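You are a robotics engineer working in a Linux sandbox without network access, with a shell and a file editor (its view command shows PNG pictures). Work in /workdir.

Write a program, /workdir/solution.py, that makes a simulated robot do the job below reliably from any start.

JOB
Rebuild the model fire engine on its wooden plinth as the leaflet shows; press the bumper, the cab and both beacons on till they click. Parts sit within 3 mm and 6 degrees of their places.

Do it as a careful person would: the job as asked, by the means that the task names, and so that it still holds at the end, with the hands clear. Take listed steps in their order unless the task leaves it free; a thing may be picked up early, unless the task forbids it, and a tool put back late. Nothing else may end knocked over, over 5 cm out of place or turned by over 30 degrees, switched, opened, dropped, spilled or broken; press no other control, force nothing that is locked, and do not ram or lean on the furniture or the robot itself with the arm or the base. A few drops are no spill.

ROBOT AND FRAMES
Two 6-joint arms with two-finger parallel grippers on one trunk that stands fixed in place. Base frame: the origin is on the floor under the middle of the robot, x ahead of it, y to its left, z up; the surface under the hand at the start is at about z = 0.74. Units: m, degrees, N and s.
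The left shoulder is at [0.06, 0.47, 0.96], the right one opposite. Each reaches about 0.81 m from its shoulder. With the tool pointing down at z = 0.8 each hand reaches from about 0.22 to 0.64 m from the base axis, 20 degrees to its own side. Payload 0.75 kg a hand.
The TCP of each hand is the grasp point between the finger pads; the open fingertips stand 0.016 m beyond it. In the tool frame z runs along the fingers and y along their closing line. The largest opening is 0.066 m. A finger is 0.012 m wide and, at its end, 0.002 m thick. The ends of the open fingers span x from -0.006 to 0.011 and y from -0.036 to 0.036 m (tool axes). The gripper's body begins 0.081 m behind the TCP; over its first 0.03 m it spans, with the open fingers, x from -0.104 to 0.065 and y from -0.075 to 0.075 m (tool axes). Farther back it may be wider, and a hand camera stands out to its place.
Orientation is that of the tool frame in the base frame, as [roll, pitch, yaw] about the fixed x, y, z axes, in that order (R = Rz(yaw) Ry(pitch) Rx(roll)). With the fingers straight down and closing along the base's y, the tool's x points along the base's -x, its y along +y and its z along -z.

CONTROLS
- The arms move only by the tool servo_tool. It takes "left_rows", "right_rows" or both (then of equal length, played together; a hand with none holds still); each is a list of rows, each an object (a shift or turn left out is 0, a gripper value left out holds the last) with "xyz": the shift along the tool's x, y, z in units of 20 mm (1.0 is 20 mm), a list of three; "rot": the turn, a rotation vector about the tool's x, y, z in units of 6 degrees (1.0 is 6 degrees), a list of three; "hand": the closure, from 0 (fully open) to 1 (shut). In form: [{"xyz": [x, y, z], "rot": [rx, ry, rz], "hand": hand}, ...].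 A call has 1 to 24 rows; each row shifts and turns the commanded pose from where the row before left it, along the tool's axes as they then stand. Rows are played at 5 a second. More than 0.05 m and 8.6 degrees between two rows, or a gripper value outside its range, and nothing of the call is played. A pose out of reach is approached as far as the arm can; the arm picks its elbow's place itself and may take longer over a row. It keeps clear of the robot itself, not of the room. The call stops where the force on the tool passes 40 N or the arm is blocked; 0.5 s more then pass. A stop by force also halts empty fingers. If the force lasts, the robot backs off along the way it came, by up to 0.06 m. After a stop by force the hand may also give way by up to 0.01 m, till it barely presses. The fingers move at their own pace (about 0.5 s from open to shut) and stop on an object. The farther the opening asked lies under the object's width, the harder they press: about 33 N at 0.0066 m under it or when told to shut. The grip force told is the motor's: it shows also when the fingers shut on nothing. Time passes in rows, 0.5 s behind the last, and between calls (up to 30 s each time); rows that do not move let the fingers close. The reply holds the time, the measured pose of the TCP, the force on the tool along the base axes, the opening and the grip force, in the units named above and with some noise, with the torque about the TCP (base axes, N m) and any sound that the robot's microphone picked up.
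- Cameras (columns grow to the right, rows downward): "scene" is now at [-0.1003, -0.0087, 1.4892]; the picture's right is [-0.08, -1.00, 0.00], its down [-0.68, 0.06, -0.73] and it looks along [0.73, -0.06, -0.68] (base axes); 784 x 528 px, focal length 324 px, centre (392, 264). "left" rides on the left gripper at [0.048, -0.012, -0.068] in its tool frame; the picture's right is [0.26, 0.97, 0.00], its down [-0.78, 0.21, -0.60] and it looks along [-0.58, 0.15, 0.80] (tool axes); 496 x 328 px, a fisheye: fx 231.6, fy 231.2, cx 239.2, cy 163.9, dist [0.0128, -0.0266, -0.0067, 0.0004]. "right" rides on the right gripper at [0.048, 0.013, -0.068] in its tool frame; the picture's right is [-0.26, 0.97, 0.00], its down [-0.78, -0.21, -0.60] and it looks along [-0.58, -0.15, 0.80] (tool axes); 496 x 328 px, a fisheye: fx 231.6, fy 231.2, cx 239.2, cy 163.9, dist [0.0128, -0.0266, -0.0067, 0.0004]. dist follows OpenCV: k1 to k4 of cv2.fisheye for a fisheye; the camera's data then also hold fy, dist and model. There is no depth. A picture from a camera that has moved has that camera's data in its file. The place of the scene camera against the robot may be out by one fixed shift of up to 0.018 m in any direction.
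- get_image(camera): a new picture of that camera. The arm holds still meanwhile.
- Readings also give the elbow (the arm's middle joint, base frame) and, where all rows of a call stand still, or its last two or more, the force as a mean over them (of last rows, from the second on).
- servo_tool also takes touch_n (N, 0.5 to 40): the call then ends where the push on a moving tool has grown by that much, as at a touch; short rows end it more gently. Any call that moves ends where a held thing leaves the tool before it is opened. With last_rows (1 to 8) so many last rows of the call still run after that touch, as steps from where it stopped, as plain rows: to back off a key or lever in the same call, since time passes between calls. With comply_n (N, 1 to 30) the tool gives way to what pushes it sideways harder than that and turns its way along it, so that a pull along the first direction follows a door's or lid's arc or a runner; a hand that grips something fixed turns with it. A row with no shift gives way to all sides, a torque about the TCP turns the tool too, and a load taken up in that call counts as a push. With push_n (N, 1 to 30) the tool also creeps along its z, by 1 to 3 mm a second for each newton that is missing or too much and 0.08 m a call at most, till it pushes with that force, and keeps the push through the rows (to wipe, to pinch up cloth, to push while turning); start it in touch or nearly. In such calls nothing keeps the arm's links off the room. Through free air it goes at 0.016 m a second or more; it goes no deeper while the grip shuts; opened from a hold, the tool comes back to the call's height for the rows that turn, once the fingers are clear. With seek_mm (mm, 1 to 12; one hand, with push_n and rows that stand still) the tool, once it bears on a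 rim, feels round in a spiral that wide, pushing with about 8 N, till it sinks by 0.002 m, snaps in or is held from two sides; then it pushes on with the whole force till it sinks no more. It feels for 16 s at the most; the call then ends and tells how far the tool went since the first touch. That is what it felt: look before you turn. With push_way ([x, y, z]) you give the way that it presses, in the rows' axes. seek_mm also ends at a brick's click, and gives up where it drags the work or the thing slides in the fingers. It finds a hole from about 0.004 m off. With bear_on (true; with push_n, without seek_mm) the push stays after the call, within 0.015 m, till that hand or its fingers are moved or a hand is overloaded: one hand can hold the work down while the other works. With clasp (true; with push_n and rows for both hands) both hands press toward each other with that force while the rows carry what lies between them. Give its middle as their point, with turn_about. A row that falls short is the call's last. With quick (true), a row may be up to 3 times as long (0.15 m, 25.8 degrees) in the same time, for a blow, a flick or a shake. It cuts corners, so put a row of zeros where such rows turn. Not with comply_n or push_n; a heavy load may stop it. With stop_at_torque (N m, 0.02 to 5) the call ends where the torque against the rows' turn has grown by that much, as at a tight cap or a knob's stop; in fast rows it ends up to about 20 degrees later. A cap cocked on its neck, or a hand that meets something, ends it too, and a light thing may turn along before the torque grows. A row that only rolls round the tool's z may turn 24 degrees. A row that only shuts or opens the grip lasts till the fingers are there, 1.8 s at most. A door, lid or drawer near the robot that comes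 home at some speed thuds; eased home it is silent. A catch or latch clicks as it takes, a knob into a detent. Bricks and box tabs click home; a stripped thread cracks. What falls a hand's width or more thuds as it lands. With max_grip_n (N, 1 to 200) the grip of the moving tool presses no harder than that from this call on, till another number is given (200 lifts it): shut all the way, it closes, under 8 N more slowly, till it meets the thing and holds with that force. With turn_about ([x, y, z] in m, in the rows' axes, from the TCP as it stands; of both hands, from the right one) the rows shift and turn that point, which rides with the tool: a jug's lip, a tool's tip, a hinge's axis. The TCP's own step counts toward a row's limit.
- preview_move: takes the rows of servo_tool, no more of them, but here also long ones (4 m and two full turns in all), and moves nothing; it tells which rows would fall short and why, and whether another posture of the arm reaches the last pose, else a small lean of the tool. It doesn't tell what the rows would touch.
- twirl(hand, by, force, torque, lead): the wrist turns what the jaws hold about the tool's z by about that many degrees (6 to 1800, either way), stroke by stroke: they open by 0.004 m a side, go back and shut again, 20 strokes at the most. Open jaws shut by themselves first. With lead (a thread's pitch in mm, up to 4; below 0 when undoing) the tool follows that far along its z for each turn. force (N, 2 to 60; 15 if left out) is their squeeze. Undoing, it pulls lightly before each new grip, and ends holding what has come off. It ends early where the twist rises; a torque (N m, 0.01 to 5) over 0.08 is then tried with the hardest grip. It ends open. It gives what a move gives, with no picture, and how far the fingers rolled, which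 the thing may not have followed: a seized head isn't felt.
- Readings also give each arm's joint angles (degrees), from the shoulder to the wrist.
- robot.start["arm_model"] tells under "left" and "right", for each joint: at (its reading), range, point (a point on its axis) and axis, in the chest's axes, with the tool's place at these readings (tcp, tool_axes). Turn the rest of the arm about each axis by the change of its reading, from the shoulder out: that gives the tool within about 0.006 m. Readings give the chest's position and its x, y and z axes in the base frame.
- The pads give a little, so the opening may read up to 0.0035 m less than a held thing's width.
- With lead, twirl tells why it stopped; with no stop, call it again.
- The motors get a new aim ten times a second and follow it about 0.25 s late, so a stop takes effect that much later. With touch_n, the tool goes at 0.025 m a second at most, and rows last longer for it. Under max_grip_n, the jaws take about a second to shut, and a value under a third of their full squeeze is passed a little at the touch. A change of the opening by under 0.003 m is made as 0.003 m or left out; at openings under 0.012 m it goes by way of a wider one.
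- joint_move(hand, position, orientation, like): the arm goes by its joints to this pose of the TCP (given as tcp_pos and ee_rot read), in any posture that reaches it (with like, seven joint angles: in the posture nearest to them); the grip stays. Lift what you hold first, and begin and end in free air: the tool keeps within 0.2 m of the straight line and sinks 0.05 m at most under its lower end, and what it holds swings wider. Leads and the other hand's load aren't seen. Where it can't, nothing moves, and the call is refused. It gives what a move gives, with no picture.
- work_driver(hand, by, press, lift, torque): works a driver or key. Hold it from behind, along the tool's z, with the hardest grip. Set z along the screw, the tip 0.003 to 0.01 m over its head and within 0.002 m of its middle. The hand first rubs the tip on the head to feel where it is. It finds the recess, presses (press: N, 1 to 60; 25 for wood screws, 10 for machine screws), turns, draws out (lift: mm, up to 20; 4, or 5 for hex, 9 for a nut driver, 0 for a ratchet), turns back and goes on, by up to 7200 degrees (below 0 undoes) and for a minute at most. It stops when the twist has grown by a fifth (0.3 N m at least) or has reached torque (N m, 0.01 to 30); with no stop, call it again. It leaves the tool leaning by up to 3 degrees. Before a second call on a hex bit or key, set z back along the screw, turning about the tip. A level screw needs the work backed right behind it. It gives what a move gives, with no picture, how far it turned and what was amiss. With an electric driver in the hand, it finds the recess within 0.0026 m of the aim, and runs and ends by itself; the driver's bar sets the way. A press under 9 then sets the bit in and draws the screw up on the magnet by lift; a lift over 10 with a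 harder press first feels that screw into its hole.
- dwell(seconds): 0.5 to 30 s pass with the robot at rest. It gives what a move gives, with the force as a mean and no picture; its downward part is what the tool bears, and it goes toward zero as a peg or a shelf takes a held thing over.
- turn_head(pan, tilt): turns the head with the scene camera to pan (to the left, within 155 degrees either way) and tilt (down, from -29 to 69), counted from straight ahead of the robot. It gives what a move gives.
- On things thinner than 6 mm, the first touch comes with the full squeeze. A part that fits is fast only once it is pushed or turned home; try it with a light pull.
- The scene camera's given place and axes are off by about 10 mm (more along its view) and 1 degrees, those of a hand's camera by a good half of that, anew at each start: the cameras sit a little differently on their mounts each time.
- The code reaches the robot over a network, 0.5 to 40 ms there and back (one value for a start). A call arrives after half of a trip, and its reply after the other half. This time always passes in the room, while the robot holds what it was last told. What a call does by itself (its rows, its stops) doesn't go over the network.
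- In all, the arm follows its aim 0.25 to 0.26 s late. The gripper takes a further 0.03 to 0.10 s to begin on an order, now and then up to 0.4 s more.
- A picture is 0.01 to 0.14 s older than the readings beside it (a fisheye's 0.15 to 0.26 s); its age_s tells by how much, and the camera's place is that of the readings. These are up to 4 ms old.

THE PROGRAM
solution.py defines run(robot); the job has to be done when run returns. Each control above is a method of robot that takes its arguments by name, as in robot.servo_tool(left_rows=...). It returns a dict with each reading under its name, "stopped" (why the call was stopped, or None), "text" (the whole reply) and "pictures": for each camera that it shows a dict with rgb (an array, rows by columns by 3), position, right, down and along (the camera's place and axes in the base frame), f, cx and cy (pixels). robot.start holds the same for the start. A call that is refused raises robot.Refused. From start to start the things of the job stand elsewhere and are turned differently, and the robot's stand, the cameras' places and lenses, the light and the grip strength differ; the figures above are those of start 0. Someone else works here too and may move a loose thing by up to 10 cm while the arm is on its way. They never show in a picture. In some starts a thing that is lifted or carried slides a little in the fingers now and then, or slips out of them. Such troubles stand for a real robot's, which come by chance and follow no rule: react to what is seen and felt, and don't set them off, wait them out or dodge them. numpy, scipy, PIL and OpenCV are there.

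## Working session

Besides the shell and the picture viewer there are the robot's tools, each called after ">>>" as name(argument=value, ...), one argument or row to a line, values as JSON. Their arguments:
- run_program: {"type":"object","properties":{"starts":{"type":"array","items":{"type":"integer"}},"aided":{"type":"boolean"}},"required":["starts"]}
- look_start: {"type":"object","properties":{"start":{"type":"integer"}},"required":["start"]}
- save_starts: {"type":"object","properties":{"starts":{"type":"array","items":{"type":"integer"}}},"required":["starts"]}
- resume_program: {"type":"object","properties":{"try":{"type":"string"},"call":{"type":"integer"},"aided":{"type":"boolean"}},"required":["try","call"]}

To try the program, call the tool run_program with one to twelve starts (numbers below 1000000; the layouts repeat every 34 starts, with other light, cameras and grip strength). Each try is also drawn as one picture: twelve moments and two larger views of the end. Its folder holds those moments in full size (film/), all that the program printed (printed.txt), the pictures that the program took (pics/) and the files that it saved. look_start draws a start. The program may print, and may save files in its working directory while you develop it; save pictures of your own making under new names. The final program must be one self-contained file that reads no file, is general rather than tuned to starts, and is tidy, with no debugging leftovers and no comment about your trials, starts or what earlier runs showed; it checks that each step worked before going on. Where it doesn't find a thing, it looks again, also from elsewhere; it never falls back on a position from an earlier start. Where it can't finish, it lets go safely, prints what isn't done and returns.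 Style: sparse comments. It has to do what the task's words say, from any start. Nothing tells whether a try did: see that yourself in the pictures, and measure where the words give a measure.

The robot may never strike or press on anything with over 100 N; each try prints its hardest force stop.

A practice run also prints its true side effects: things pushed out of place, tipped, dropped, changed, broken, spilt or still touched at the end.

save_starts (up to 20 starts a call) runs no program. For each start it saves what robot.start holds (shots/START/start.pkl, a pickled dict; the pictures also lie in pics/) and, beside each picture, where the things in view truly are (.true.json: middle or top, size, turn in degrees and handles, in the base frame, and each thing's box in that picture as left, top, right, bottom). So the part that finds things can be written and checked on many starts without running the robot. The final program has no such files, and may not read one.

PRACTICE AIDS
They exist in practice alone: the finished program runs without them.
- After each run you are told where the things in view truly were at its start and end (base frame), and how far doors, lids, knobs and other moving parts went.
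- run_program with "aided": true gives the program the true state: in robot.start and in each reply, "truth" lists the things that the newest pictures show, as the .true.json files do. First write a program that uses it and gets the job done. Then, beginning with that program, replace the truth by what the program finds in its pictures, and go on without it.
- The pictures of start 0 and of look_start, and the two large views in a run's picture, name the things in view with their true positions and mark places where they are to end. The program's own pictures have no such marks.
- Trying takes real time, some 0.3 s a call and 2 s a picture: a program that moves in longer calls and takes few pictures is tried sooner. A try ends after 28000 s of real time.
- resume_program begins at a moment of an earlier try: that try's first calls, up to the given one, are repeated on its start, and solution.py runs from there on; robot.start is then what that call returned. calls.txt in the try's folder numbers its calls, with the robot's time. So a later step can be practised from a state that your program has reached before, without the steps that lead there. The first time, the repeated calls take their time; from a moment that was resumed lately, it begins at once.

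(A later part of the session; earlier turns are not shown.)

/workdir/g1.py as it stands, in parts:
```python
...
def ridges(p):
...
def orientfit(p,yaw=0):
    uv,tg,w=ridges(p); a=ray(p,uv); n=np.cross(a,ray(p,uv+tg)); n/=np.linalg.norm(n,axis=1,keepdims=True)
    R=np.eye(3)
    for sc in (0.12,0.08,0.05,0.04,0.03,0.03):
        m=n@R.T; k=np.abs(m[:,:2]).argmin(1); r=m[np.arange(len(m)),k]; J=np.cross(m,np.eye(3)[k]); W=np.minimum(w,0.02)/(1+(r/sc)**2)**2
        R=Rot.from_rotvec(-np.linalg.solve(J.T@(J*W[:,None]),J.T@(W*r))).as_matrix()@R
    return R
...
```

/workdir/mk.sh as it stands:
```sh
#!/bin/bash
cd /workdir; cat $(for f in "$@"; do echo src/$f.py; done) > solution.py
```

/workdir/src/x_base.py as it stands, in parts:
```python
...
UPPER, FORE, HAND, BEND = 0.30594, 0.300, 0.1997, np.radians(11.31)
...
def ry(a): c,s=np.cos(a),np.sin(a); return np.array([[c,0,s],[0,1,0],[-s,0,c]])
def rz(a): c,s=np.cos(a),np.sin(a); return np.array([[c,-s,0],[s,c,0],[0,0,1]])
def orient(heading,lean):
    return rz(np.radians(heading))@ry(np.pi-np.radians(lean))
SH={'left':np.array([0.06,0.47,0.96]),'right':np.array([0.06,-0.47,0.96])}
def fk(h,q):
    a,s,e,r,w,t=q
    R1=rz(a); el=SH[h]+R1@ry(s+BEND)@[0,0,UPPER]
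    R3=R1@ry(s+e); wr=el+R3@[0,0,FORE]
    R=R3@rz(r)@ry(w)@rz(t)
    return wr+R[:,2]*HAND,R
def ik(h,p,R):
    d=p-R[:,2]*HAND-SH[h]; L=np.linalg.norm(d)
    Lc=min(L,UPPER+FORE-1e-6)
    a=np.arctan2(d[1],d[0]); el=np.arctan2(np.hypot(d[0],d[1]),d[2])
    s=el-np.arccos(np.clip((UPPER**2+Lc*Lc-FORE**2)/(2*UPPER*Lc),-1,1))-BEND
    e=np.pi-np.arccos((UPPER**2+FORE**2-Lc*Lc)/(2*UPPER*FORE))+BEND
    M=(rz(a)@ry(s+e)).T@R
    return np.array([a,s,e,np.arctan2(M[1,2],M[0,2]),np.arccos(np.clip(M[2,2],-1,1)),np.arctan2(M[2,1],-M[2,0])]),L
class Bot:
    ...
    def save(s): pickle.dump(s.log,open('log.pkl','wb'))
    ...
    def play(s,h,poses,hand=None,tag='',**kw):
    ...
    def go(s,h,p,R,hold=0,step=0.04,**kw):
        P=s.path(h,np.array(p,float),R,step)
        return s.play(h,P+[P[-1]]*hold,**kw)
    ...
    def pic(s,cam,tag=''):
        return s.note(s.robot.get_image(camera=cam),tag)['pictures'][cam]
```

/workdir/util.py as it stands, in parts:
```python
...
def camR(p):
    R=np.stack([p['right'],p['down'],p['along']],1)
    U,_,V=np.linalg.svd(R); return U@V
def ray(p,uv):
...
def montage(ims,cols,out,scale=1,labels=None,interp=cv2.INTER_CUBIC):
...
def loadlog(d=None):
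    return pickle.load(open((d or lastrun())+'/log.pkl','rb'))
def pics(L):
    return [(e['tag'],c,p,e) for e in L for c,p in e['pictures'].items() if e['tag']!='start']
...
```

View /workdir/v/a.png

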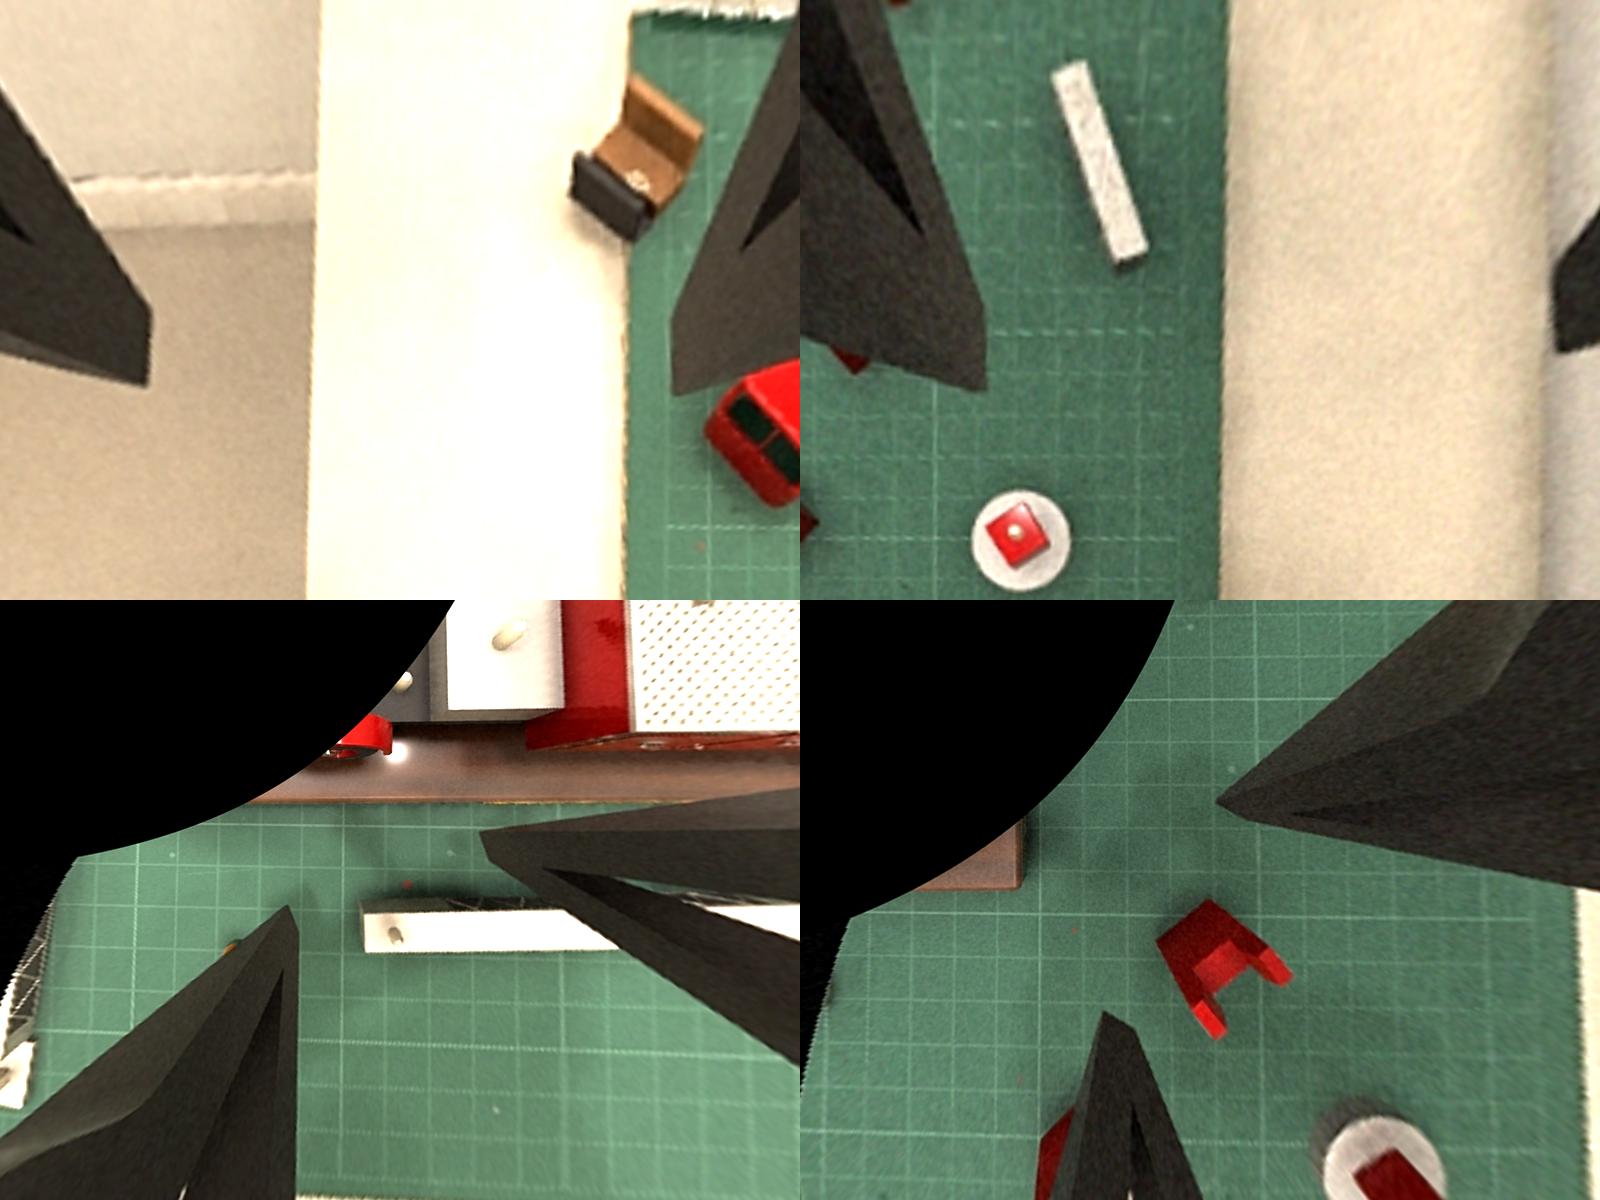

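```bash
cd /workdir; cat > g2.py <<'E'
from g1 import *
import sys
def gridpose(p,B):
    uv,tg,w=ridges(p)
    if len(uv)<300: return None
    Rc=camR(p); R=orientfit(p)@Rc; c=p['position']-B
    a=ray(p,uv)@Rc; n=np.cross(a,ray(p,uv+tg)@Rc); n/=np.linalg.norm(n,axis=1,keepdims=True)
    m=n@R.T; k=1-np.abs(m[:,:2]).argmin(1); ok=(np.abs(m[:,:2]).min(1)<0.12)&((a@R.T)[:,2]<-0.35)
    a,k,w=a[ok],k[ok],np.minimum(w[ok],0.03); I=np.arange(len(a))
    if min((k==0).sum(),(k==1).sum())<80: return None
    best=(0,)
    for ex in (-0.012,0,0.012):
      for ey in (-0.012,0,0.012):
        R1=Rot.from_rotvec([ex,ey,0]).as_matrix()@R
        d=a@R1.T; s=(d[:,:2]/-d[:,2:])[I,k]; ww=w*d[:,2]**2
        H=c[2]+np.arange(-0.03,0.025,0.0005); H=H[H>0.03]
        Z=[np.exp(2j*np.pi*H[:,None]*s[k==j]/0.02)@ww[k==j] for j in (0,1)]
        sc=np.abs(Z[0])+np.abs(Z[1]); i=sc.argmax()
        if sc[i]>best[0]: best=(sc[i],R1,H[i],np.array([-np.angle(Z[j][i])/2/np.pi*0.02 for j in (0,1)]))
    _,R,h,ph=best
    c=np.r_[ph+np.round((c[:2]-ph)/0.02)*0.02,h]
    for sc in (3,2,1.5,1,0.7,0.5,0.5,0.5):
        d=a@R.T; t=-c[2]/d[:,2]; X=c+d*t[:,None]; x=X[I,k]; r=x-np.round(x/0.02)*0.02
        N=np.zeros_like(d); N[I,k]=1; N[:,2]=-d[I,k]/d[:,2]
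        s=231/(t*np.linalg.norm(N,axis=1)); J=np.c_[N,np.cross(d*t[:,None],N)]*s[:,None]; r=r*s
        W=w/(1+(r/sc)**2)**2; A=J.T@(J*W[:,None]); x=-np.linalg.solve(A,J.T@(W*r))
        c=c+x[:3]; R=Rot.from_rotvec(x[3:]).as_matrix()@R
    inl=np.abs(r)<0.8
    line=np.round(X[I,k]/0.02).astype(int)
    return dict(c=c,R=R,n=inl.sum(),frac=inl.mean(),rms=np.sqrt((r[inl]**2).mean()),sd=np.sqrt(np.diag(np.linalg.inv(A/w.mean())))*0.5,k=k[inl],line=line[inl],w=w[inl],X=X[inl])
if __name__=='__main__':
  for run in sys.argv[1:]:
    L=loadlog(run); B=[t['centre'] for e in L for t in e.get('truth') or [] if 'board' in t['name']]
    print(run,B[:1]); B=np.r_[B[0][:2],0.748]; out=[]
    for i,e in enumerate(L):
        if 'time' in e: last=e
        if e['tag']=='start': continue
        for cam,p in e['pictures'].items():
            if cam=='scene': continue
            g=gridpose(p,B)
            if g: out.append(dict(i=i,cam=cam,g=g,B=B,tag=e['tag'],r={k:v for k,v in last.items() if k.startswith(cam) or k=='cmd'},c0=p['position'],R0=camR(p)))
    pickle.dump(out,open(run+'/grid.pkl','wb'))
    for o in out[::9]:
        g=o['g']; print(o['cam'][0],o['tag'][:18].ljust(18),g['n'],'%.2f %.2f'%(g['frac'],g['rms']),((g['c']+B-o['c0'])*1000).round(1),Rot.from_matrix(g['R']@o['R0'].T).as_rotvec(degrees=True).round(1),(g['sd'][:3]*1000).round(2))
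E
time python3 g2.py runs/007_start17 runs/007_start23
```

```text
runs/007_start17 [[0.424, -0.05, 0.744]]
l home               819 0.90 0.28 [-23.9 -18.7  -2.9] [ 3.2 -0.9 -0.1] [0.86 0.63 0.69]
l fire engine chassi 1367 0.94 0.22 [ 0.6 -4.1 -5.1] [ 1.7 -2.1 -0.3] [0.1  0.12 0.04]
l siren|110|0        3392 0.88 0.27 [ 0.9 -1.  -4.7] [ 2.3 -1.5 -0.9] [0.03 0.04 0.02]
l cab interior|65|25 1593 0.93 0.23 [ 3.2  1.8 -2.4] [ 2.8 -0.8 -0.5] [0.06 0.08 0.07]
l engine cover|245|2 2950 0.85 0.26 [-7.5  0.  -3.9] [ 1.2 -0.1 -0.6] [0.04 0.04 0.04]
l basket boom|110|0  2751 0.85 0.27 [-0.9 -3.9 -4.6] [ 1.3 -1.7 -1.2] [0.05 0.04 0.04]
l front bumper|290|0 1685 0.91 0.23 [-3.6  4.8 -6.3] [ 2.8  1.1 -0.3] [0.06 0.1  0.08]
l fire engine cab|29 2219 0.88 0.27 [-4.8 -3.8 -2.8] [ 0.9 -0.6 -0.9] [0.08 0.08 0.08]
l amber beacon|245|2 2317 0.87 0.26 [-5.5 -5.4 -2.9] [ 0.7 -1.  -1. ] [0.05 0.04 0.03]
r fire engine chassi 2245 0.83 0.27 [ 1.5  8.9 -4.6] [-1.8  0.3  3.9] [0.09 0.09 0.06]
r tool locker|200|0  2449 0.72 0.30 [ 6.1  6.8 -5.7] [-1.8  1.5  3.5] [0.04 0.05 0.04]
r boom cradle|200|0  3918 0.79 0.27 [ 5.8 -4.  -8.5] [-1.4  1.   3.4] [0.03 0.03 0.02]
r boom turret|155|25 1880 0.65 0.27 [ 0.4  7.  -3.9] [-0.1  0.4  4. ] [0.06 0.04 0.06]
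r main boom|110|0    3479 0.72 0.29 [ 4.   4.  -7.3] [-2.3  0.2  3.3] [0.04 0.03 0.02]
r rescue basket|65|2 2245 0.69 0.32 [-9.1 -5.8 -3.8] [-2.   0.5  2.8] [0.05 0.03 0.04]
runs/007_start23 [[0.429, -0.093, 0.744]]
l home               985 0.98 0.23 [-19.7 -25.3   6.5] [1.  3.  2.6] [0.87 0.55 0.73]
l headlight panel|15 617 0.88 0.20 [13.   1.5  3.6] [2.5 3.9 1. ] [0.15 0.1  0.16]
l siren|290|0        1948 0.93 0.23 [-1.6  6.1  0.9] [3.2 1.5 3.2] [0.06 0.09 0.06]
l engine cover|245|2 3042 0.92 0.22 [-8.7 -2.   1.9] [ 1.4 -1.3  2.6] [0.04 0.03 0.03]
l basket boom|65|25  1818 0.81 0.26 [ 8.8 -4.1  0.3] [ 1.5 -0.6  2.6] [0.03 0.05 0.06]
l fire engine cab|33 2648 0.94 0.24 [ -1.5 -12.4   3. ] [4.  1.9 2. ] [0.06 0.07 0.05]
r fire engine chassi 2163 0.95 0.22 [-12.1  -4.1   8.9] [ 1.4  3.5 -3.2] [0.19 0.07 0.04]
r fire engine chassi 2791 0.96 0.23 [-11.3  -2.7   8.4] [ 1.7  3.6 -3.7] [0.15 0.08 0.04]
r tool locker|290|0  2386 0.95 0.21 [ 6.  -0.6  6.1] [ 2.9  2.7 -4. ] [0.05 0.05 0.03]
r yellow ladder|245| 1687 0.92 0.25 [-10.2  -8.4   5.5] [ 2.5  1.6 -3.6] [0.04 0.08 0.06]
r boom cradle|65|25  859 0.86 0.29 [ 7.6 15.5  7.4] [ 2.9  1.8 -3.1] [0.15 0.1  0.16]
r main boom|245|25   2458 0.93 0.26 [9.8 9.3 3.8] [ 0.3  2.3 -4. ] [0.04 0.04 0.03]
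r main boom|245|25   1780 0.89 0.29 [10.8  7.7  5.1] [ 0.2  1.3 -5.1] [0.05 0.04 0.04]
r rescue basket|20|0 1865 0.92 0.25 [2.8 0.1 4.1] [ 2.6  2.1 -5. ] [0.09 0.07 0.09]
real	0m30.894s
user	0m58.494s
sys	0m2.496s
```

```bash
cd /workdir; cat > k1.py <<'E'
from util import *
import sys
from scipy.optimize import least_squares
exec(open('src/x_base.py').read())
def T(p,R): M=np.eye(4); M[:3,:3]=R; M[:3,3]=p; return M
def ex(x): return T(x[:3],Rot.from_rotvec(x[3:]).as_matrix())
def grav(q):
    a,s,e,r,w,t=q; R3=ry(s+e); R5=R3@rz(r)@ry(w); z=R5[:,2]
    u=np.sin(s+BEND)*UPPER; f=np.sin(s+e)*FORE
    hz=z*0.09; g=np.array([0,0,-1.])
    t5=np.cross(hz,g)@R5[:,1]; t4=np.cross(hz,g)@R3[:,2]
    return np.array([0,2.0*u+1.5*f+hz[0],1.5*f+hz[0],t4,t5,0])
def data(run,h):
    O=[o for o in pickle.load(open(run+'/grid.pkl','rb')) if o['cam']==h and o['g']['frac']>0.6 and o['g']['sd'][:3].max()<0.0003]
    for o in O:
        p=np.array(o['r'][h+'_tcp_pos']); R=Rot.from_euler('xyz',o['r'][h+'_ee_rot'],degrees=True).as_matrix()
        o['q']=ik(h,p,R)[0]; o['X']=np.linalg.inv(T(p,R))@T(o['c0'],o['R0']); o['dq']=o['q']-ik(h,*o['r']['cmd'][h])[0]; o['G']=grav(o['q'])
    X=T(np.mean([o['X'][:3,3] for o in O],0),Rot.from_matrix([o['X'][:3,:3] for o in O]).mean().as_matrix())
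    for o in O:
        M=T(o['c0'],o['R0'])@np.linalg.inv(X); o['q']=ik(h,M[:3,3],M[:3,:3])[0]
    return O,X
if __name__=='__main__':
  for run in sys.argv[1:]:
    for h in SH:
        O,X=data(run,h)
        for mode in ('off','off+grav','off+grav+base','off+grav+lash'):
            def res(x,wrap=True):
                r=[]
                for o in O:
                    q=o['q']+x[:6]+x[12:18]*o['G']*('grav' in mode)+x[24:30]*np.tanh(o['dq']/0.002)*('lash' in mode)
                    M=T(*fk(h,q))@X@ex(x[6:12])
                    b=x[18:24]*([1,1,1,1,1,0] if 'base' in mode else [1,1,0,0,0,0]); M=T(SH[h],np.eye(3))@ex(b)@T(-SH[h],np.eye(3))@M
                    d=M[:3,3]-o['g']['c']-o['B']
                    d[:2]=((d[:2]+0.01)%0.02-0.01) if wrap else d[:2]*0.1
                    r.append(np.r_[d*1000,Rot.from_matrix(M[:3,:3]@o['g']['R'].T).as_rotvec(degrees=True)*3])
                return np.r_[np.ravel(r),x[:18]*20,x[18:20]*1000,x[20:]*20]
            x=least_squares(res,np.zeros(30),loss='soft_l1',args=(False,),max_nfev=8).x
            s=least_squares(res,x,loss='soft_l1',max_nfev=12); x=s.x; r=s.fun[:-30].reshape(-1,6)/[1,1,1,3,3,3]
            print(run[-7:],h,mode,len(O),'mad',(np.median(np.abs(r),0)*1.48).round(2),'max',np.abs(r).max(0).round(1))
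            if mode!='off':print('    off',np.degrees(x[:6]).round(1),'cam',(x[6:9]*1000).round(1),np.degrees(x[9:12]).round(1),'grav',np.degrees(x[13:17]).round(1),'base',(x[18:21]*1000).round(1),np.degrees(x[21:23]).round(1),'lash',np.degrees(x[24:]).round(2))
E
time python3 k1.py runs/007_start17 runs/007_start23
```

```text
start17 left off 70 mad [0.7  0.5  1.18 0.16 0.16 0.09] max [1.7 1.1 2.1 0.4 0.5 0.3]
start17 left off+grav 70 mad [0.56 0.39 1.25 0.15 0.14 0.1 ] max [1.5 1.  2.  0.4 0.5 0.3]
    off [-0.2 -0.   0.4  2.4  0.6 -0.3] cam [-1.   0.6  5.9] [-0.9  0.8  0.2] grav [ 0.3 -1.8 -0.6  0.2] base [-3.2 -2.4  0. ] [0. 0.] lash [0. 0. 0. 0. 0. 0.]
start17 left off+grav+base 70 mad [0.53 0.39 0.37 0.11 0.13 0.05] max [1.2 1.1 1.1 0.4 0.5 0.2]
    off [-0.2 -0.1  0.4  2.   0.6 -0.2] cam [-1.   0.6  5.9] [-0.9  0.7  0.2] grav [ 0.4 -1.7 -0.7  0.2] base [-3.4 -2.8 -0.4] [ 0.3 -0.2] lash [0. 0. 0. 0. 0. 0.]
start17 left off+grav+lash 70 mad [0.51 0.41 1.11 0.14 0.15 0.09] max [1.5 1.  2.2 0.4 0.5 0.3]
    off [-0.2  0.1  0.5  2.4  0.6 -0.3] cam [-1.   0.5  6. ] [-0.9  0.8  0.2] grav [ 0.3 -2.  -0.4  0.3] base [-3.3 -2.6  0. ] [0. 0.] lash [0.01 0.03 0.06 0.01 0.01 0.02]
start17 right off 52 mad [0.71 0.33 0.33 0.08 0.11 0.06] max [9.3 0.9 1.4 0.3 3.2 0.8]
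start17 right off+grav 52 mad [0.45 0.19 0.37 0.08 0.13 0.06] max [9.3 0.8 1.2 0.3 3.1 0.8]
    off [ 1.   0.1  0.  -1.5  1.7 -0.7] cam [ 6.7 -2.   6.7] [ 0.3  0.2 -0.8] grav [ 0.2 -1.4  1.5  1.1] base [ 7.9 -2.4  0. ] [0. 0.] lash [0. 0. 0. 0. 0. 0.]
start17 right off+grav+base 52 mad [0.41 0.22 0.32 0.08 0.11 0.06] max [9.4 0.7 1.2 0.3 3.2 0.8]
    off [ 1.  -0.3  0.1 -1.5  1.8 -0.7] cam [ 6.7 -1.9  6.6] [ 0.2  0.2 -0.8] grav [ 0.3 -1.4  0.4  0.5] base [ 8.3 -2.2 -0.5] [-0.2  0.3] lash [0. 0. 0. 0. 0. 0.]
start17 right off+grav+lash 52 mad [0.44 0.24 0.31 0.09 0.13 0.07] max [9.4 0.7 1.1 0.3 3.1 0.8]
    off [ 1.   0.2 -0.  -1.5  1.7 -0.7] cam [ 6.7 -2.   6.7] [ 0.3  0.2 -0.8] grav [ 0.2 -1.4  1.6  0.9] base [27.9 -2.3  0. ] [-0.  0.] lash [-0.    0.02 -0.04 -0.03 -0.02  0.  ]
start23 left off 49 mad [0.64 0.29 0.49 0.15 0.14 0.08] max [7.5 8.7 2.4 4.5 2.8 1.3]
start23 left off+grav 49 mad [0.51 0.32 0.54 0.15 0.13 0.08] max [6.7 8.3 2.5 4.6 2.8 1.3]
    off [ 0.3 -0.4  0.9  1.7  2.7 -1.4] cam [-4.7  2.3 -1.1] [ 0.4  0.3 -1.5] grav [ 0.5 -2.1 -0.9  0.3] base [ 3.9 -6.5  0. ] [0. 0.] lash [0. 0. 0. 0. 0. 0.]
start23 left off+grav+base 49 mad [0.4  0.43 0.5  0.12 0.13 0.07] max [6.5 7.7 3.4 4.2 2.4 1.2]
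    off [ 0.3  0.4  0.6  1.6  2.4 -1.3] cam [-4.6  1.6 -0.4] [ 0.3  0.2 -1.5] grav [ 0.  -1.5  0.3  1.3] base [ 3.4 -6.5  3.2] [ 0.1 -0.2] lash [0. 0. 0. 0. 0. 0.]
start23 left off+grav+lash 49 mad [0.45 0.34 0.58 0.13 0.1  0.07] max [6.7 8.3 2.5 4.6 2.8 1.3]
    off [ 0.3 -0.4  0.8  1.7  2.7 -1.4] cam [-4.7  2.3 -1.1] [ 0.4  0.3 -1.5] grav [ 0.5 -2.  -0.9  0.4] base [ 3.8 -6.6  0. ] [-0.  0.] lash [-0.01  0.   -0.01 -0.   -0.06  0.02]
start23 right off 71 mad [3.7  4.1  5.67 0.23 0.17 0.08] max [ 9.5  9.7 10.6  0.6  0.5  0.6]
start23 right off+grav 71 mad [3.26 3.85 2.06 0.15 0.22 0.07] max [8.9 9.9 4.7 0.5 0.8 0.6]
    off [-0.1 -2.   1.3  3.5  2.4  1. ] cam [-9.4 -0.7 -2. ] [ 0.2 -0.4  1. ] grav [ 1.3 -1.8 -3.8 -2.6] base [ 5.2 -0.5  0. ] [0. 0.] lash [0. 0. 0. 0. 0. 0.]
start23 right off+grav+base 71 mad [3.19 3.45 2.82 0.12 0.12 0.06] max [9.8 9.7 7.3 0.3 0.4 0.8]
    off [ 0.1 -0.7  1.6  3.5  1.9  1.1] cam [-67.   29.2   9.7] [ 0.1 -0.5  1.2] grav [ 1.5 -4.5 -0.6  1.7] base [-35.8  18.   -6. ] [ 0.1 -0.4] lash [0. 0. 0. 0. 0. 0.]
start23 right off+grav+lash 71 mad [3.85 2.47 1.14 0.19 0.2  0.12] max [9.5 9.3 2.6 0.6 0.8 0.5]
    off [-0.5 -1.8  1.1  3.4  2.5  1. ] cam [12.8 -3.2 -3.5] [ 0.2 -0.3  0.9] grav [ 1.2 -2.2 -4.7 -2.7] base [ 23.7 -18.1   0. ] [0. 0.] lash [ 0.07  0.04 -0.01  0.11 -0.09  0.05]
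real	0m58.254s
user	1m6.132s
sys	0m0.064s
```

```bash
cd /workdir
python3 -c "
from util import *
O=[o for o in pickle.load(open('runs/007_start17/grid.pkl','rb')) if o['g']['frac']>0.6 and o['g']['sd'][:3].max()<0.0002 and np.abs((o['g']['c']+o['B']-o['c0'])[:2]).max()<0.007]
k=np.concatenate([o['g']['k'] for o in O]); l=np.concatenate([o['g']['line'] for o in O]); w=np.concatenate([o['g']['w'] for o in O]); X=np.concatenate([o['g']['X'] for o in O])
for j in (0,1): print([(int(i),int(((k==j)&(l==i)).sum()),int(1000*np.median(w[(k==j)&(l==i)]))) for i in np.unique(l[k==j])], np.percentile(X[k==j,1-j],[0.05,0.5,99.5,99.95]).round(3))
L=loadlog('runs/007_start17'); print([t for e in L for t in e.get('truth') or [] if 'board' in t['name']][0])
"
```

```text
[(-9, 809, 30), (-8, 5552, 26), (-7, 5362, 27), (-6, 5934, 29), (-5, 9552, 30), (-4, 7359, 30), (-3, 7644, 30), (-2, 6969, 30), (-1, 8608, 30), (0, 11805, 30), (1, 5274, 29), (2, 5120, 29), (3, 5403, 29), (4, 4892, 30), (5, 7016, 30), (6, 5811, 30), (7, 6537, 30), (8, 4464, 29)] [-0.419 -0.413  0.414  0.418]
[(-21, 1609, 29), (-20, 2239, 30), (-19, 1548, 28), (-18, 2310, 28), (-17, 2430, 28), (-16, 2543, 28), (-15, 4796, 30), (-14, 2745, 28), (-13, 2459, 27), (-12, 2171, 27), (-11, 1817, 24), (-10, 2594, 30), (-9, 1291, 27), (-8, 1186, 27), (-7, 1157, 25), (-6, 957, 24), (-5, 1104, 30), (-4, 739, 23), (-3, 670, 22), (-2, 572, 23), (-1, 582, 23), (0, 1209, 30), (1, 881, 24), (2, 1133, 25), (3, 1634, 26), (4, 2273, 25), (5, 3725, 30), (6, 2440, 26), (7, 1819, 25), (8, 1905, 26), (9, 3026, 26), (10, 5222, 30), (11, 4396, 23), (12, 1880, 26), (13, 3553, 26), (14, 5283, 26), (15, 6627, 30), (16, 3683, 26), (17, 3085, 26), (18, 2804, 25), (19, 2372, 26), (20, 3096, 30), (21, 1835, 26)] [-0.177 -0.165  0.156  0.159]
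{'name': 'green work board', 'centre': [0.424, -0.05, 0.744], 'size': [0.88, 0.34, 0.008], 'yaw': -91.0, 'tilt': 0, 'foot_top_z': [0.74, 0.748]}
```

```bash
cd /workdir; sed -i "s/^        s.r=r$/        if 'time' in r: s.r=r/" src/x_base.py; cat > src/x4.py <<'E'
def run(robot):
    b=Bot(robot); rng=np.random.default_rng(0)
    home={'left':[0.3,0.45,1.0],'right':[0.3,-0.45,1.0]}
    for h in home: b.go(h,home[h],orient(0,0))
    for h,sg in (('left',1),('right',-1)):
        b.go(h,[0.5,0.35*sg,0.9],orient(-20*sg,-10))
        for hand in (0,0.25,0.5,0.7,0.85,1.0,0):
            b.play(h,[b.cmd[h]]*3,hand=hand,tag='grip'); b.pic(h,'fing%.2f'%hand)
        for p,hd,l in (([0.3,0.35,0.88],0,0),([0.3,0.1,0.88],-90,0),([0.42,0.0,0.9],-50,20),([0.5,0.1,0.88],-40,0),([0.5,0.05,0.9],140+25,-25),([0.5,0.15,0.88],50,20),([0.6,0.35,0.85],0,10)):
            p=np.array(p)*[1,sg,1]; R=orient(hd*sg,l); q=ik(h,p,R)[0]
            b.go(h,p,R,hold=1); b.pic(h,'cal')
            for k,(d,hold) in enumerate(((-1,0),(1,1),(-1,1),(1,0))):
                b.play(h,[fk(h,q+np.radians(3)*d*np.array([1,-0.7,0.7,1,1,1])*np.sign(1))]*1+[fk(h,q+np.radians(0.01)*d*np.array([1,-0.7,0.7,1,1,1]))]*0,tag='pre')
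                b.play(h,[fk(h,q+np.radians(a)*d*np.array([1,-0.7,0.7,1,1,1])) for a in (1.5,0)+(0,)*hold],tag='fric%d_%d'%(d,hold))
        b.go(h,home[h],orient(0,0))
    b.save()
E
./mk.sh x_base x4
```

```text
(no output)
```

>>> run_program(
  starts=[8,9,2],
  aided=true,
)

```text
start 8: the program ran to its end; ended at 178 s after 176 calls; force stops 0; side effects: none; picture: runs/008_start8/film.png
truly, at the start (base frame, m): fire engine chassis middle [0.505, -0.054, 0.784], turned -91.0 degrees; headlight panel middle [0.678, 0.242, 0.749], turned -12.0 degrees; brass bell middle [0.509, 0.285, 0.756], turned -63.0 degrees; siren middle [0.504, 0.247, 0.758], turned -115.0 degrees; cab interior middle [0.571, 0.396, 0.763], turned -92.0 degrees; engine cover middle [0.387, 0.396, 0.759], turned -130.0 degrees; tool locker middle [0.478, -0.31, 0.755], turned -9.0 degrees; yellow ladder middle [0.65, -0.392, 0.747], turned -162.0 degrees; boom cradle middle [0.309, -0.329, 0.767], turned 71.0 degrees; boom turret middle [0.459, -0.456, 0.764], turned -5.0 degrees; main boom middle [0.395, -0.058, 0.758], turned -88.0 degrees; basket boom middle [0.325, -0.067, 0.754], turned -90.0 degrees; rescue basket middle [0.355, -0.403, 0.76], turned 40.0 degrees; front bumper middle [0.575, 0.3, 0.756], turned 91.0 degrees; fire engine cab middle [0.438, 0.284, 0.778], turned 108.0 degrees; amber beacon middle [0.338, 0.215, 0.755], turned -151.0 degrees
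truly, at the end (base frame, m): fire engine chassis middle [0.505, -0.054, 0.784], turned -91.0 degrees; headlight panel middle [0.678, 0.242, 0.749], turned -12.0 degrees; brass bell middle [0.509, 0.285, 0.756], turned -63.0 degrees; siren middle [0.504, 0.247, 0.758], turned -115.0 degrees; cab interior middle [0.571, 0.396, 0.763], turned -92.0 degrees; engine cover middle [0.387, 0.396, 0.759], turned -130.0 degrees; tool locker middle [0.478, -0.31, 0.755], turned -9.0 degrees; yellow ladder middle [0.65, -0.392, 0.747], turned -162.0 degrees; boom cradle middle [0.309, -0.329, 0.767], turned 71.0 degrees; boom turret middle [0.459, -0.456, 0.764], turned -5.0 degrees; main boom middle [0.395, -0.058, 0.758], turned -88.0 degrees; basket boom middle [0.325, -0.067, 0.754], turned -90.0 degrees; rescue basket middle [0.355, -0.403, 0.76], turned 40.0 degrees; front bumper middle [0.575, 0.3, 0.756], turned 91.0 degrees; fire engine cab middle [0.438, 0.284, 0.778], turned 108.0 degrees

start 9: the program ran to its end; ended at 180 s after 176 calls; force stops 0; side effects: none; picture: runs/008_start9/film.png
truly, at the start (base frame, m): fire engine chassis middle [0.561, -0.047, 0.784], turned -90.0 degrees; headlight panel middle [0.539, 0.178, 0.757], turned -87.0 degrees; brass bell middle [0.652, 0.12, 0.756], turned 69.0 degrees; siren middle [0.671, 0.209, 0.75], turned -100.0 degrees; cab interior middle [0.365, 0.265, 0.765], turned -55.0 degrees; engine cover middle [0.35, 0.18, 0.761], turned 40.0 degrees; tool locker middle [0.636, -0.394, 0.755], turned 14.0 degrees; yellow ladder middle [0.671, -0.318, 0.752], turned -42.0 degrees; boom cradle middle [0.476, -0.311, 0.767], turned 105.0 degrees; boom turret middle [0.499, -0.476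, 0.764], turned -43.0 degrees; main boom middle [0.451, -0.052, 0.758], turned -88.0 degrees; basket boom middle [0.369, -0.111, 0.754], turned -105.0 degrees; rescue basket middle [0.395, -0.449, 0.76], turned 135.0 degrees; front bumper middle [0.611, 0.25, 0.756], turned -169.0 degrees; fire engine cab middle [0.473, 0.386, 0.778], turned -145.0 degrees; green work board middle [0.489, -0.047, 0.744], turned -90.0 degrees
truly, at the end (base frame, m): fire engine chassis middle [0.561, -0.047, 0.784], turned -90.0 degrees; headlight panel middle [0.539, 0.178, 0.757], turned -87.0 degrees; brass bell middle [0.652, 0.12, 0.756], turned 69.0 degrees; siren middle [0.671, 0.209, 0.75], turned -100.0 degrees; cab interior middle [0.365, 0.265, 0.765], turned -55.0 degrees; engine cover middle [0.35, 0.18, 0.761], turned 40.0 degrees; tool locker middle [0.636, -0.394, 0.755], turned 14.0 degrees; yellow ladder middle [0.671, -0.318, 0.752], turned -42.0 degrees; boom cradle middle [0.476, -0.311, 0.767], turned 105.0 degrees; boom turret middle [0.499, -0.476, 0.764], turned -43.0 degrees; main boom middle [0.451, -0.052, 0.758], turned -88.0 degrees; basket boom middle [0.369, -0.111, 0.754], turned -105.0 degrees; rescue basket middle [0.395, -0.449, 0.76], turned 135.0 degrees; front bumper middle [0.611, 0.25, 0.756], turned -169.0 degrees; fire engine cab middle [0.473, 0.386, 0.778], turned -145.0 degrees; amber beacon middle [0.631, 0.35, 0.755], turned -80.0 degrees

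start 2: the program ran to its end; ended at 175 s after 176 calls; force stops 0; side effects: none; picture: runs/008_start2/film.png
truly, at the start (base frame, m): fire engine chassis middle [0.511, -0.047, 0.784], turned -90.0 degrees; headlight panel middle [0.711, 0.176, 0.749], turned 1.0 degrees; brass bell middle [0.552, 0.232, 0.756], turned 147.0 degrees; siren middle [0.597, 0.186, 0.758], turned 79.0 degrees; cab interior middle [0.333, 0.152, 0.765], turned 57.0 degrees; engine cover middle [0.306, 0.258, 0.761], turned -113.0 degrees; tool locker middle [0.633, -0.387, 0.752], turned -148.0 degrees; yellow ladder middle [0.524, -0.31, 0.755], turned 142.0 degrees; boom cradle middle [0.512, -0.462, 0.767], turned 147.0 degrees; boom turret middle [0.374, -0.297, 0.764], turned 57.0 degrees; main boom middle [0.401, -0.052, 0.758], turned -88.0 degrees; basket boom middle [0.324, -0.12, 0.754], turned 93.0 degrees; rescue basket middle [0.387, -0.364, 0.76], turned 71.0 degrees; front bumper middle [0.629, 0.289, 0.753], turned 25.0 degrees; fire engine cab middle [0.418, 0.376, 0.778], turned 40.0 degrees; amber beacon middle [0.34, 0.329, 0.755], turned -50.0 degrees
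truly, at the end (base frame, m): fire engine chassis middle [0.511, -0.047, 0.784], turned -90.0 degrees; headlight panel middle [0.711, 0.176, 0.749], turned 1.0 degrees; brass bell middle [0.552, 0.232, 0.756], turned 147.0 degrees; siren middle [0.597, 0.186, 0.758], turned 79.0 degrees; cab interior middle [0.333, 0.152, 0.765], turned 57.0 degrees; engine cover middle [0.306, 0.258, 0.761], turned -113.0 degrees; tool locker middle [0.633, -0.387, 0.752], turned -148.0 degrees; yellow ladder middle [0.524, -0.31, 0.755], turned 142.0 degrees; boom cradle middle [0.512, -0.462, 0.767], turned 147.0 degrees; boom turret middle [0.374, -0.297, 0.764], turned 57.0 degrees; main boom middle [0.401, -0.052, 0.758], turned -88.0 degrees; basket boom middle [0.324, -0.12, 0.754], turned 93.0 degrees; rescue basket middle [0.387, -0.364, 0.76], turned 71.0 degrees; front bumper middle [0.629, 0.289, 0.753], turned 25.0 degrees; fire engine cab middle [0.418, 0.376, 0.778], turned 40.0 degrees; amber beacon middle [0.34, 0.329, 0.755], turned -50.0 degrees
```

```bash
cd /workdir; cat > f1.py <<'E'
from k1 import *
for run in sorted(glob.glob('runs/008*')):
    L=loadlog(run); print(run)
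    print([ (e['left_gripper_width'],e['left_grasp_force']) for e in L if e['tag']=='grip'][:7])
    F=[e for e in L if e['tag'].startswith('fric')]
    for h,G in (('left',F[:28]),('right',F[28:])):
        for i in range(0,28,4):
            D=[]
            for e in G[i:i+4]:
                p=np.array(e[h+'_tcp_pos']); R=Rot.from_euler('xyz',e[h+'_ee_rot'],degrees=True).as_matrix()
                q,Ln=ik(h,p,R); D.append(np.degrees(q-ik(h,*e['cmd'][h])[0]))
            s=np.array([1,-1,1,1,1,1])
            if run.endswith('8') or i in(0,12): print(h[0],'G',grav(q)[1:5].round(2),'sag',((D[1]+D[2])/2).round(2),'band',((D[1]-D[2])/2*s).round(2),'nohold',((D[3]-D[0])/2*s).round(2))
E
python3 f1.py; python3 -c "
from util import *
P=pics(loadlog('runs/008_start8'))
montage([(255*(p['rgb']/255.)**0.55).astype(np.uint8) for t,c,p,e in P if t in('fing0.00','fing0.50','fing1.00') ][:3]+[(255*(p['rgb']/255.)**0.55).astype(np.uint8) for t,c,p,e in P if t in('fing0.00',) and c=='right' ][:1],2,'v/a.png',2)
"
```

```text
runs/008_start2
[(0.066, 0.0), (0.05, 0.0), (0.033, 0.0), (0.0201, 0.0), (0.0099, 0.1), (0.0, 25.6), (0.066, 0.0)]
l G [ 0.41  0.35  0.   -0.  ] sag [ 0.02 -0.1   0.11 -0.79 -0.1   0.31] band [0.26 0.51 0.5  0.   0.23 0.36] nohold [0.15 0.48 0.38 0.26 0.37 0.09]
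l G [ 1.    0.45 -0.   -0.  ] sag [-0.02  0.58 -0.59 -0.2   0.46 -0.01] band [-0.12  0.82  0.65  0.1   0.02  0.18] nohold [-0.18  0.81  0.12  0.35  0.55  0.1 ]
r G [ 0.41  0.36 -0.   -0.  ] sag [-0.04  0.03 -0.04 -0.17 -0.14 -0.13] band [0.02 0.52 0.34 0.23 0.21 0.08] nohold [0.08 0.55 0.37 0.17 0.34 0.07]
r G [ 1.    0.45  0.   -0.  ] sag [-0.01  1.29 -1.39 -0.35  1.1   0.05] band [-0.1   0.62  0.01  0.15  0.31  0.24] nohold [-0.04  0.67 -0.15  0.06  0.63  0.41]
runs/008_start8
[(0.066, 0.0), (0.05, 0.2), (0.033, 0.1), (0.0201, 0.0), (0.01, 0.1), (0.0, 25.5), (0.066, 0.1)]
l G [ 0.41  0.36  0.   -0.  ] sag [ 0.25 -0.12  0.09 -0.99  0.04  0.76] band [0.22 0.4  0.36 0.09 0.14 0.27] nohold [0.24 0.53 0.17 0.15 0.58 0.2 ]
l G [ 0.74  0.4  -0.    0.  ] sag [ 0.11  0.34 -0.1   0.18 -0.17 -0.07] band [0.14 0.74 0.42 0.25 0.11 0.32] nohold [-0.02  0.87  0.39  0.41  0.3   0.1 ]
l G [ 0.93  0.47 -0.    0.03] sag [-0.03  0.79 -0.52  0.01  0.58 -0.04] band [-0.1   1.01  0.52  0.29 -0.04 -0.05] nohold [-0.02  0.91  0.33  0.2   0.34  0.17]
l G [ 1.    0.45  0.   -0.  ] sag [ 0.09  0.41  0.49 -0.35 -0.2   0.06] band [-0.29  0.96  0.43  0.15  0.23  0.06] nohold [-0.17  1.07  0.65  0.05  0.21  0.18]
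l G [ 0.95  0.47 -0.02  0.03] sag [ 0.03  0.35  0.24 -0.12  0.19 -0.04] band [-0.01  0.8   0.18  0.17  0.01  0.12] nohold [-0.3   0.92  0.33  0.39  0.33 -0.12]
l G [ 0.94  0.44 -0.03 -0.  ] sag [ 0.06  0.61  0.03 -0.44 -0.05  0.12] band [-0.16  0.98  0.56  0.31  0.19  0.21] nohold [-0.07  1.06  0.66  0.25  0.25  0.11]
l G [ 0.91  0.43 -0.    0.01] sag [ 0.1   0.65  0.23 -0.83  0.07  0.23] band [-0.15  0.8   0.17  0.11  0.15  0.06] nohold [0.   0.84 0.68 0.03 0.07 0.29]
r G [ 0.41  0.36 -0.   -0.  ] sag [-0.26 -0.39  0.19  0.11  0.05 -0.43] band [0.16 0.5  0.43 0.17 0.   0.05] nohold [ 0.03  0.49  0.3   0.31  0.23 -0.21]
r G [ 0.74  0.4   0.   -0.  ] sag [ 0.08  0.59 -0.22 -0.66  0.26  0.32] band [-0.06  0.8   0.3   0.26  0.23 -0.13] nohold [0.12 0.85 0.65 0.22 0.08 0.22]
r G [0.93 0.47 0.   0.03] sag [ 0.06  0.65  0.17 -0.49  0.16  0.16] band [-0.02  0.64 -0.18  0.09  0.57  0.01] nohold [-0.01  1.07  0.5   0.07  0.17  0.18]
r G [ 1.    0.45  0.   -0.  ] sag [-0.04  1.39 -1.05 -0.35  0.51 -0.13] band [-0.09  0.87  0.19  0.15  0.12  0.1 ] nohold [-0.06  0.8   0.18  0.1   0.16  0.14]
r G [0.96 0.47 0.02 0.03] sag [ 0.08  0.7  -0.15 -0.22  0.39  0.05] band [-0.28  0.83 -0.04  0.48  0.55 -0.35] nohold [-0.11  0.91  0.41  0.24  0.06  0.07]
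r G [ 0.94  0.44  0.03 -0.  ] sag [ 0.01  0.54  0.02 -0.31  0.19 -0.06] band [-0.07  0.76  0.13  0.14  0.17  0.01] nohold [0.09 0.94 0.14 0.15 0.29 0.24]
r G [0.91 0.44 0.   0.01] sag [ 0.08  0.59 -0.05  0.23  0.28 -0.11] band [-0.01  0.89  0.41  0.24  0.17  0.05] nohold [-0.08  0.78  0.42  0.31  0.14  0.09]
runs/008_start9
[(0.0661, 0.0), (0.0501, 0.1), (0.033, 0.0), (0.0199, 0.1), (0.0101, 0.0), (0.0, 25.4), (0.0658, 0.0)]
l G [0.41 0.36 0.   0.  ] sag [-0.14 -0.35  0.04 -0.65  0.    0.31] band [ 0.06  0.44  0.36 -0.03  0.13  0.13] nohold [0.18 0.54 0.51 0.28 0.14 0.1 ]
l G [ 1.    0.45 -0.   -0.  ] sag [ 0.09  0.86 -0.7  -0.35  0.44  0.11] band [-0.    0.71 -0.01  0.05  0.53  0.09] nohold [-0.06  0.83  0.1   0.15  0.48  0.18]
r G [ 0.41  0.35 -0.   -0.  ] sag [ 0.07 -0.05 -0.18  0.2   0.09 -0.  ] band [0.18 0.43 0.4  0.08 0.16 0.18] nohold [-0.01  0.34  0.44  0.37  0.03 -0.08]
r G [ 1.    0.45 -0.   -0.  ] sag [ 0.11  0.66  0.01 -0.3   0.18 -0.03] band [-0.07  0.69 -0.16  0.2   0.4   0.17] nohold [-0.13  1.24  0.91  0.4  -0.07  0.11]
```

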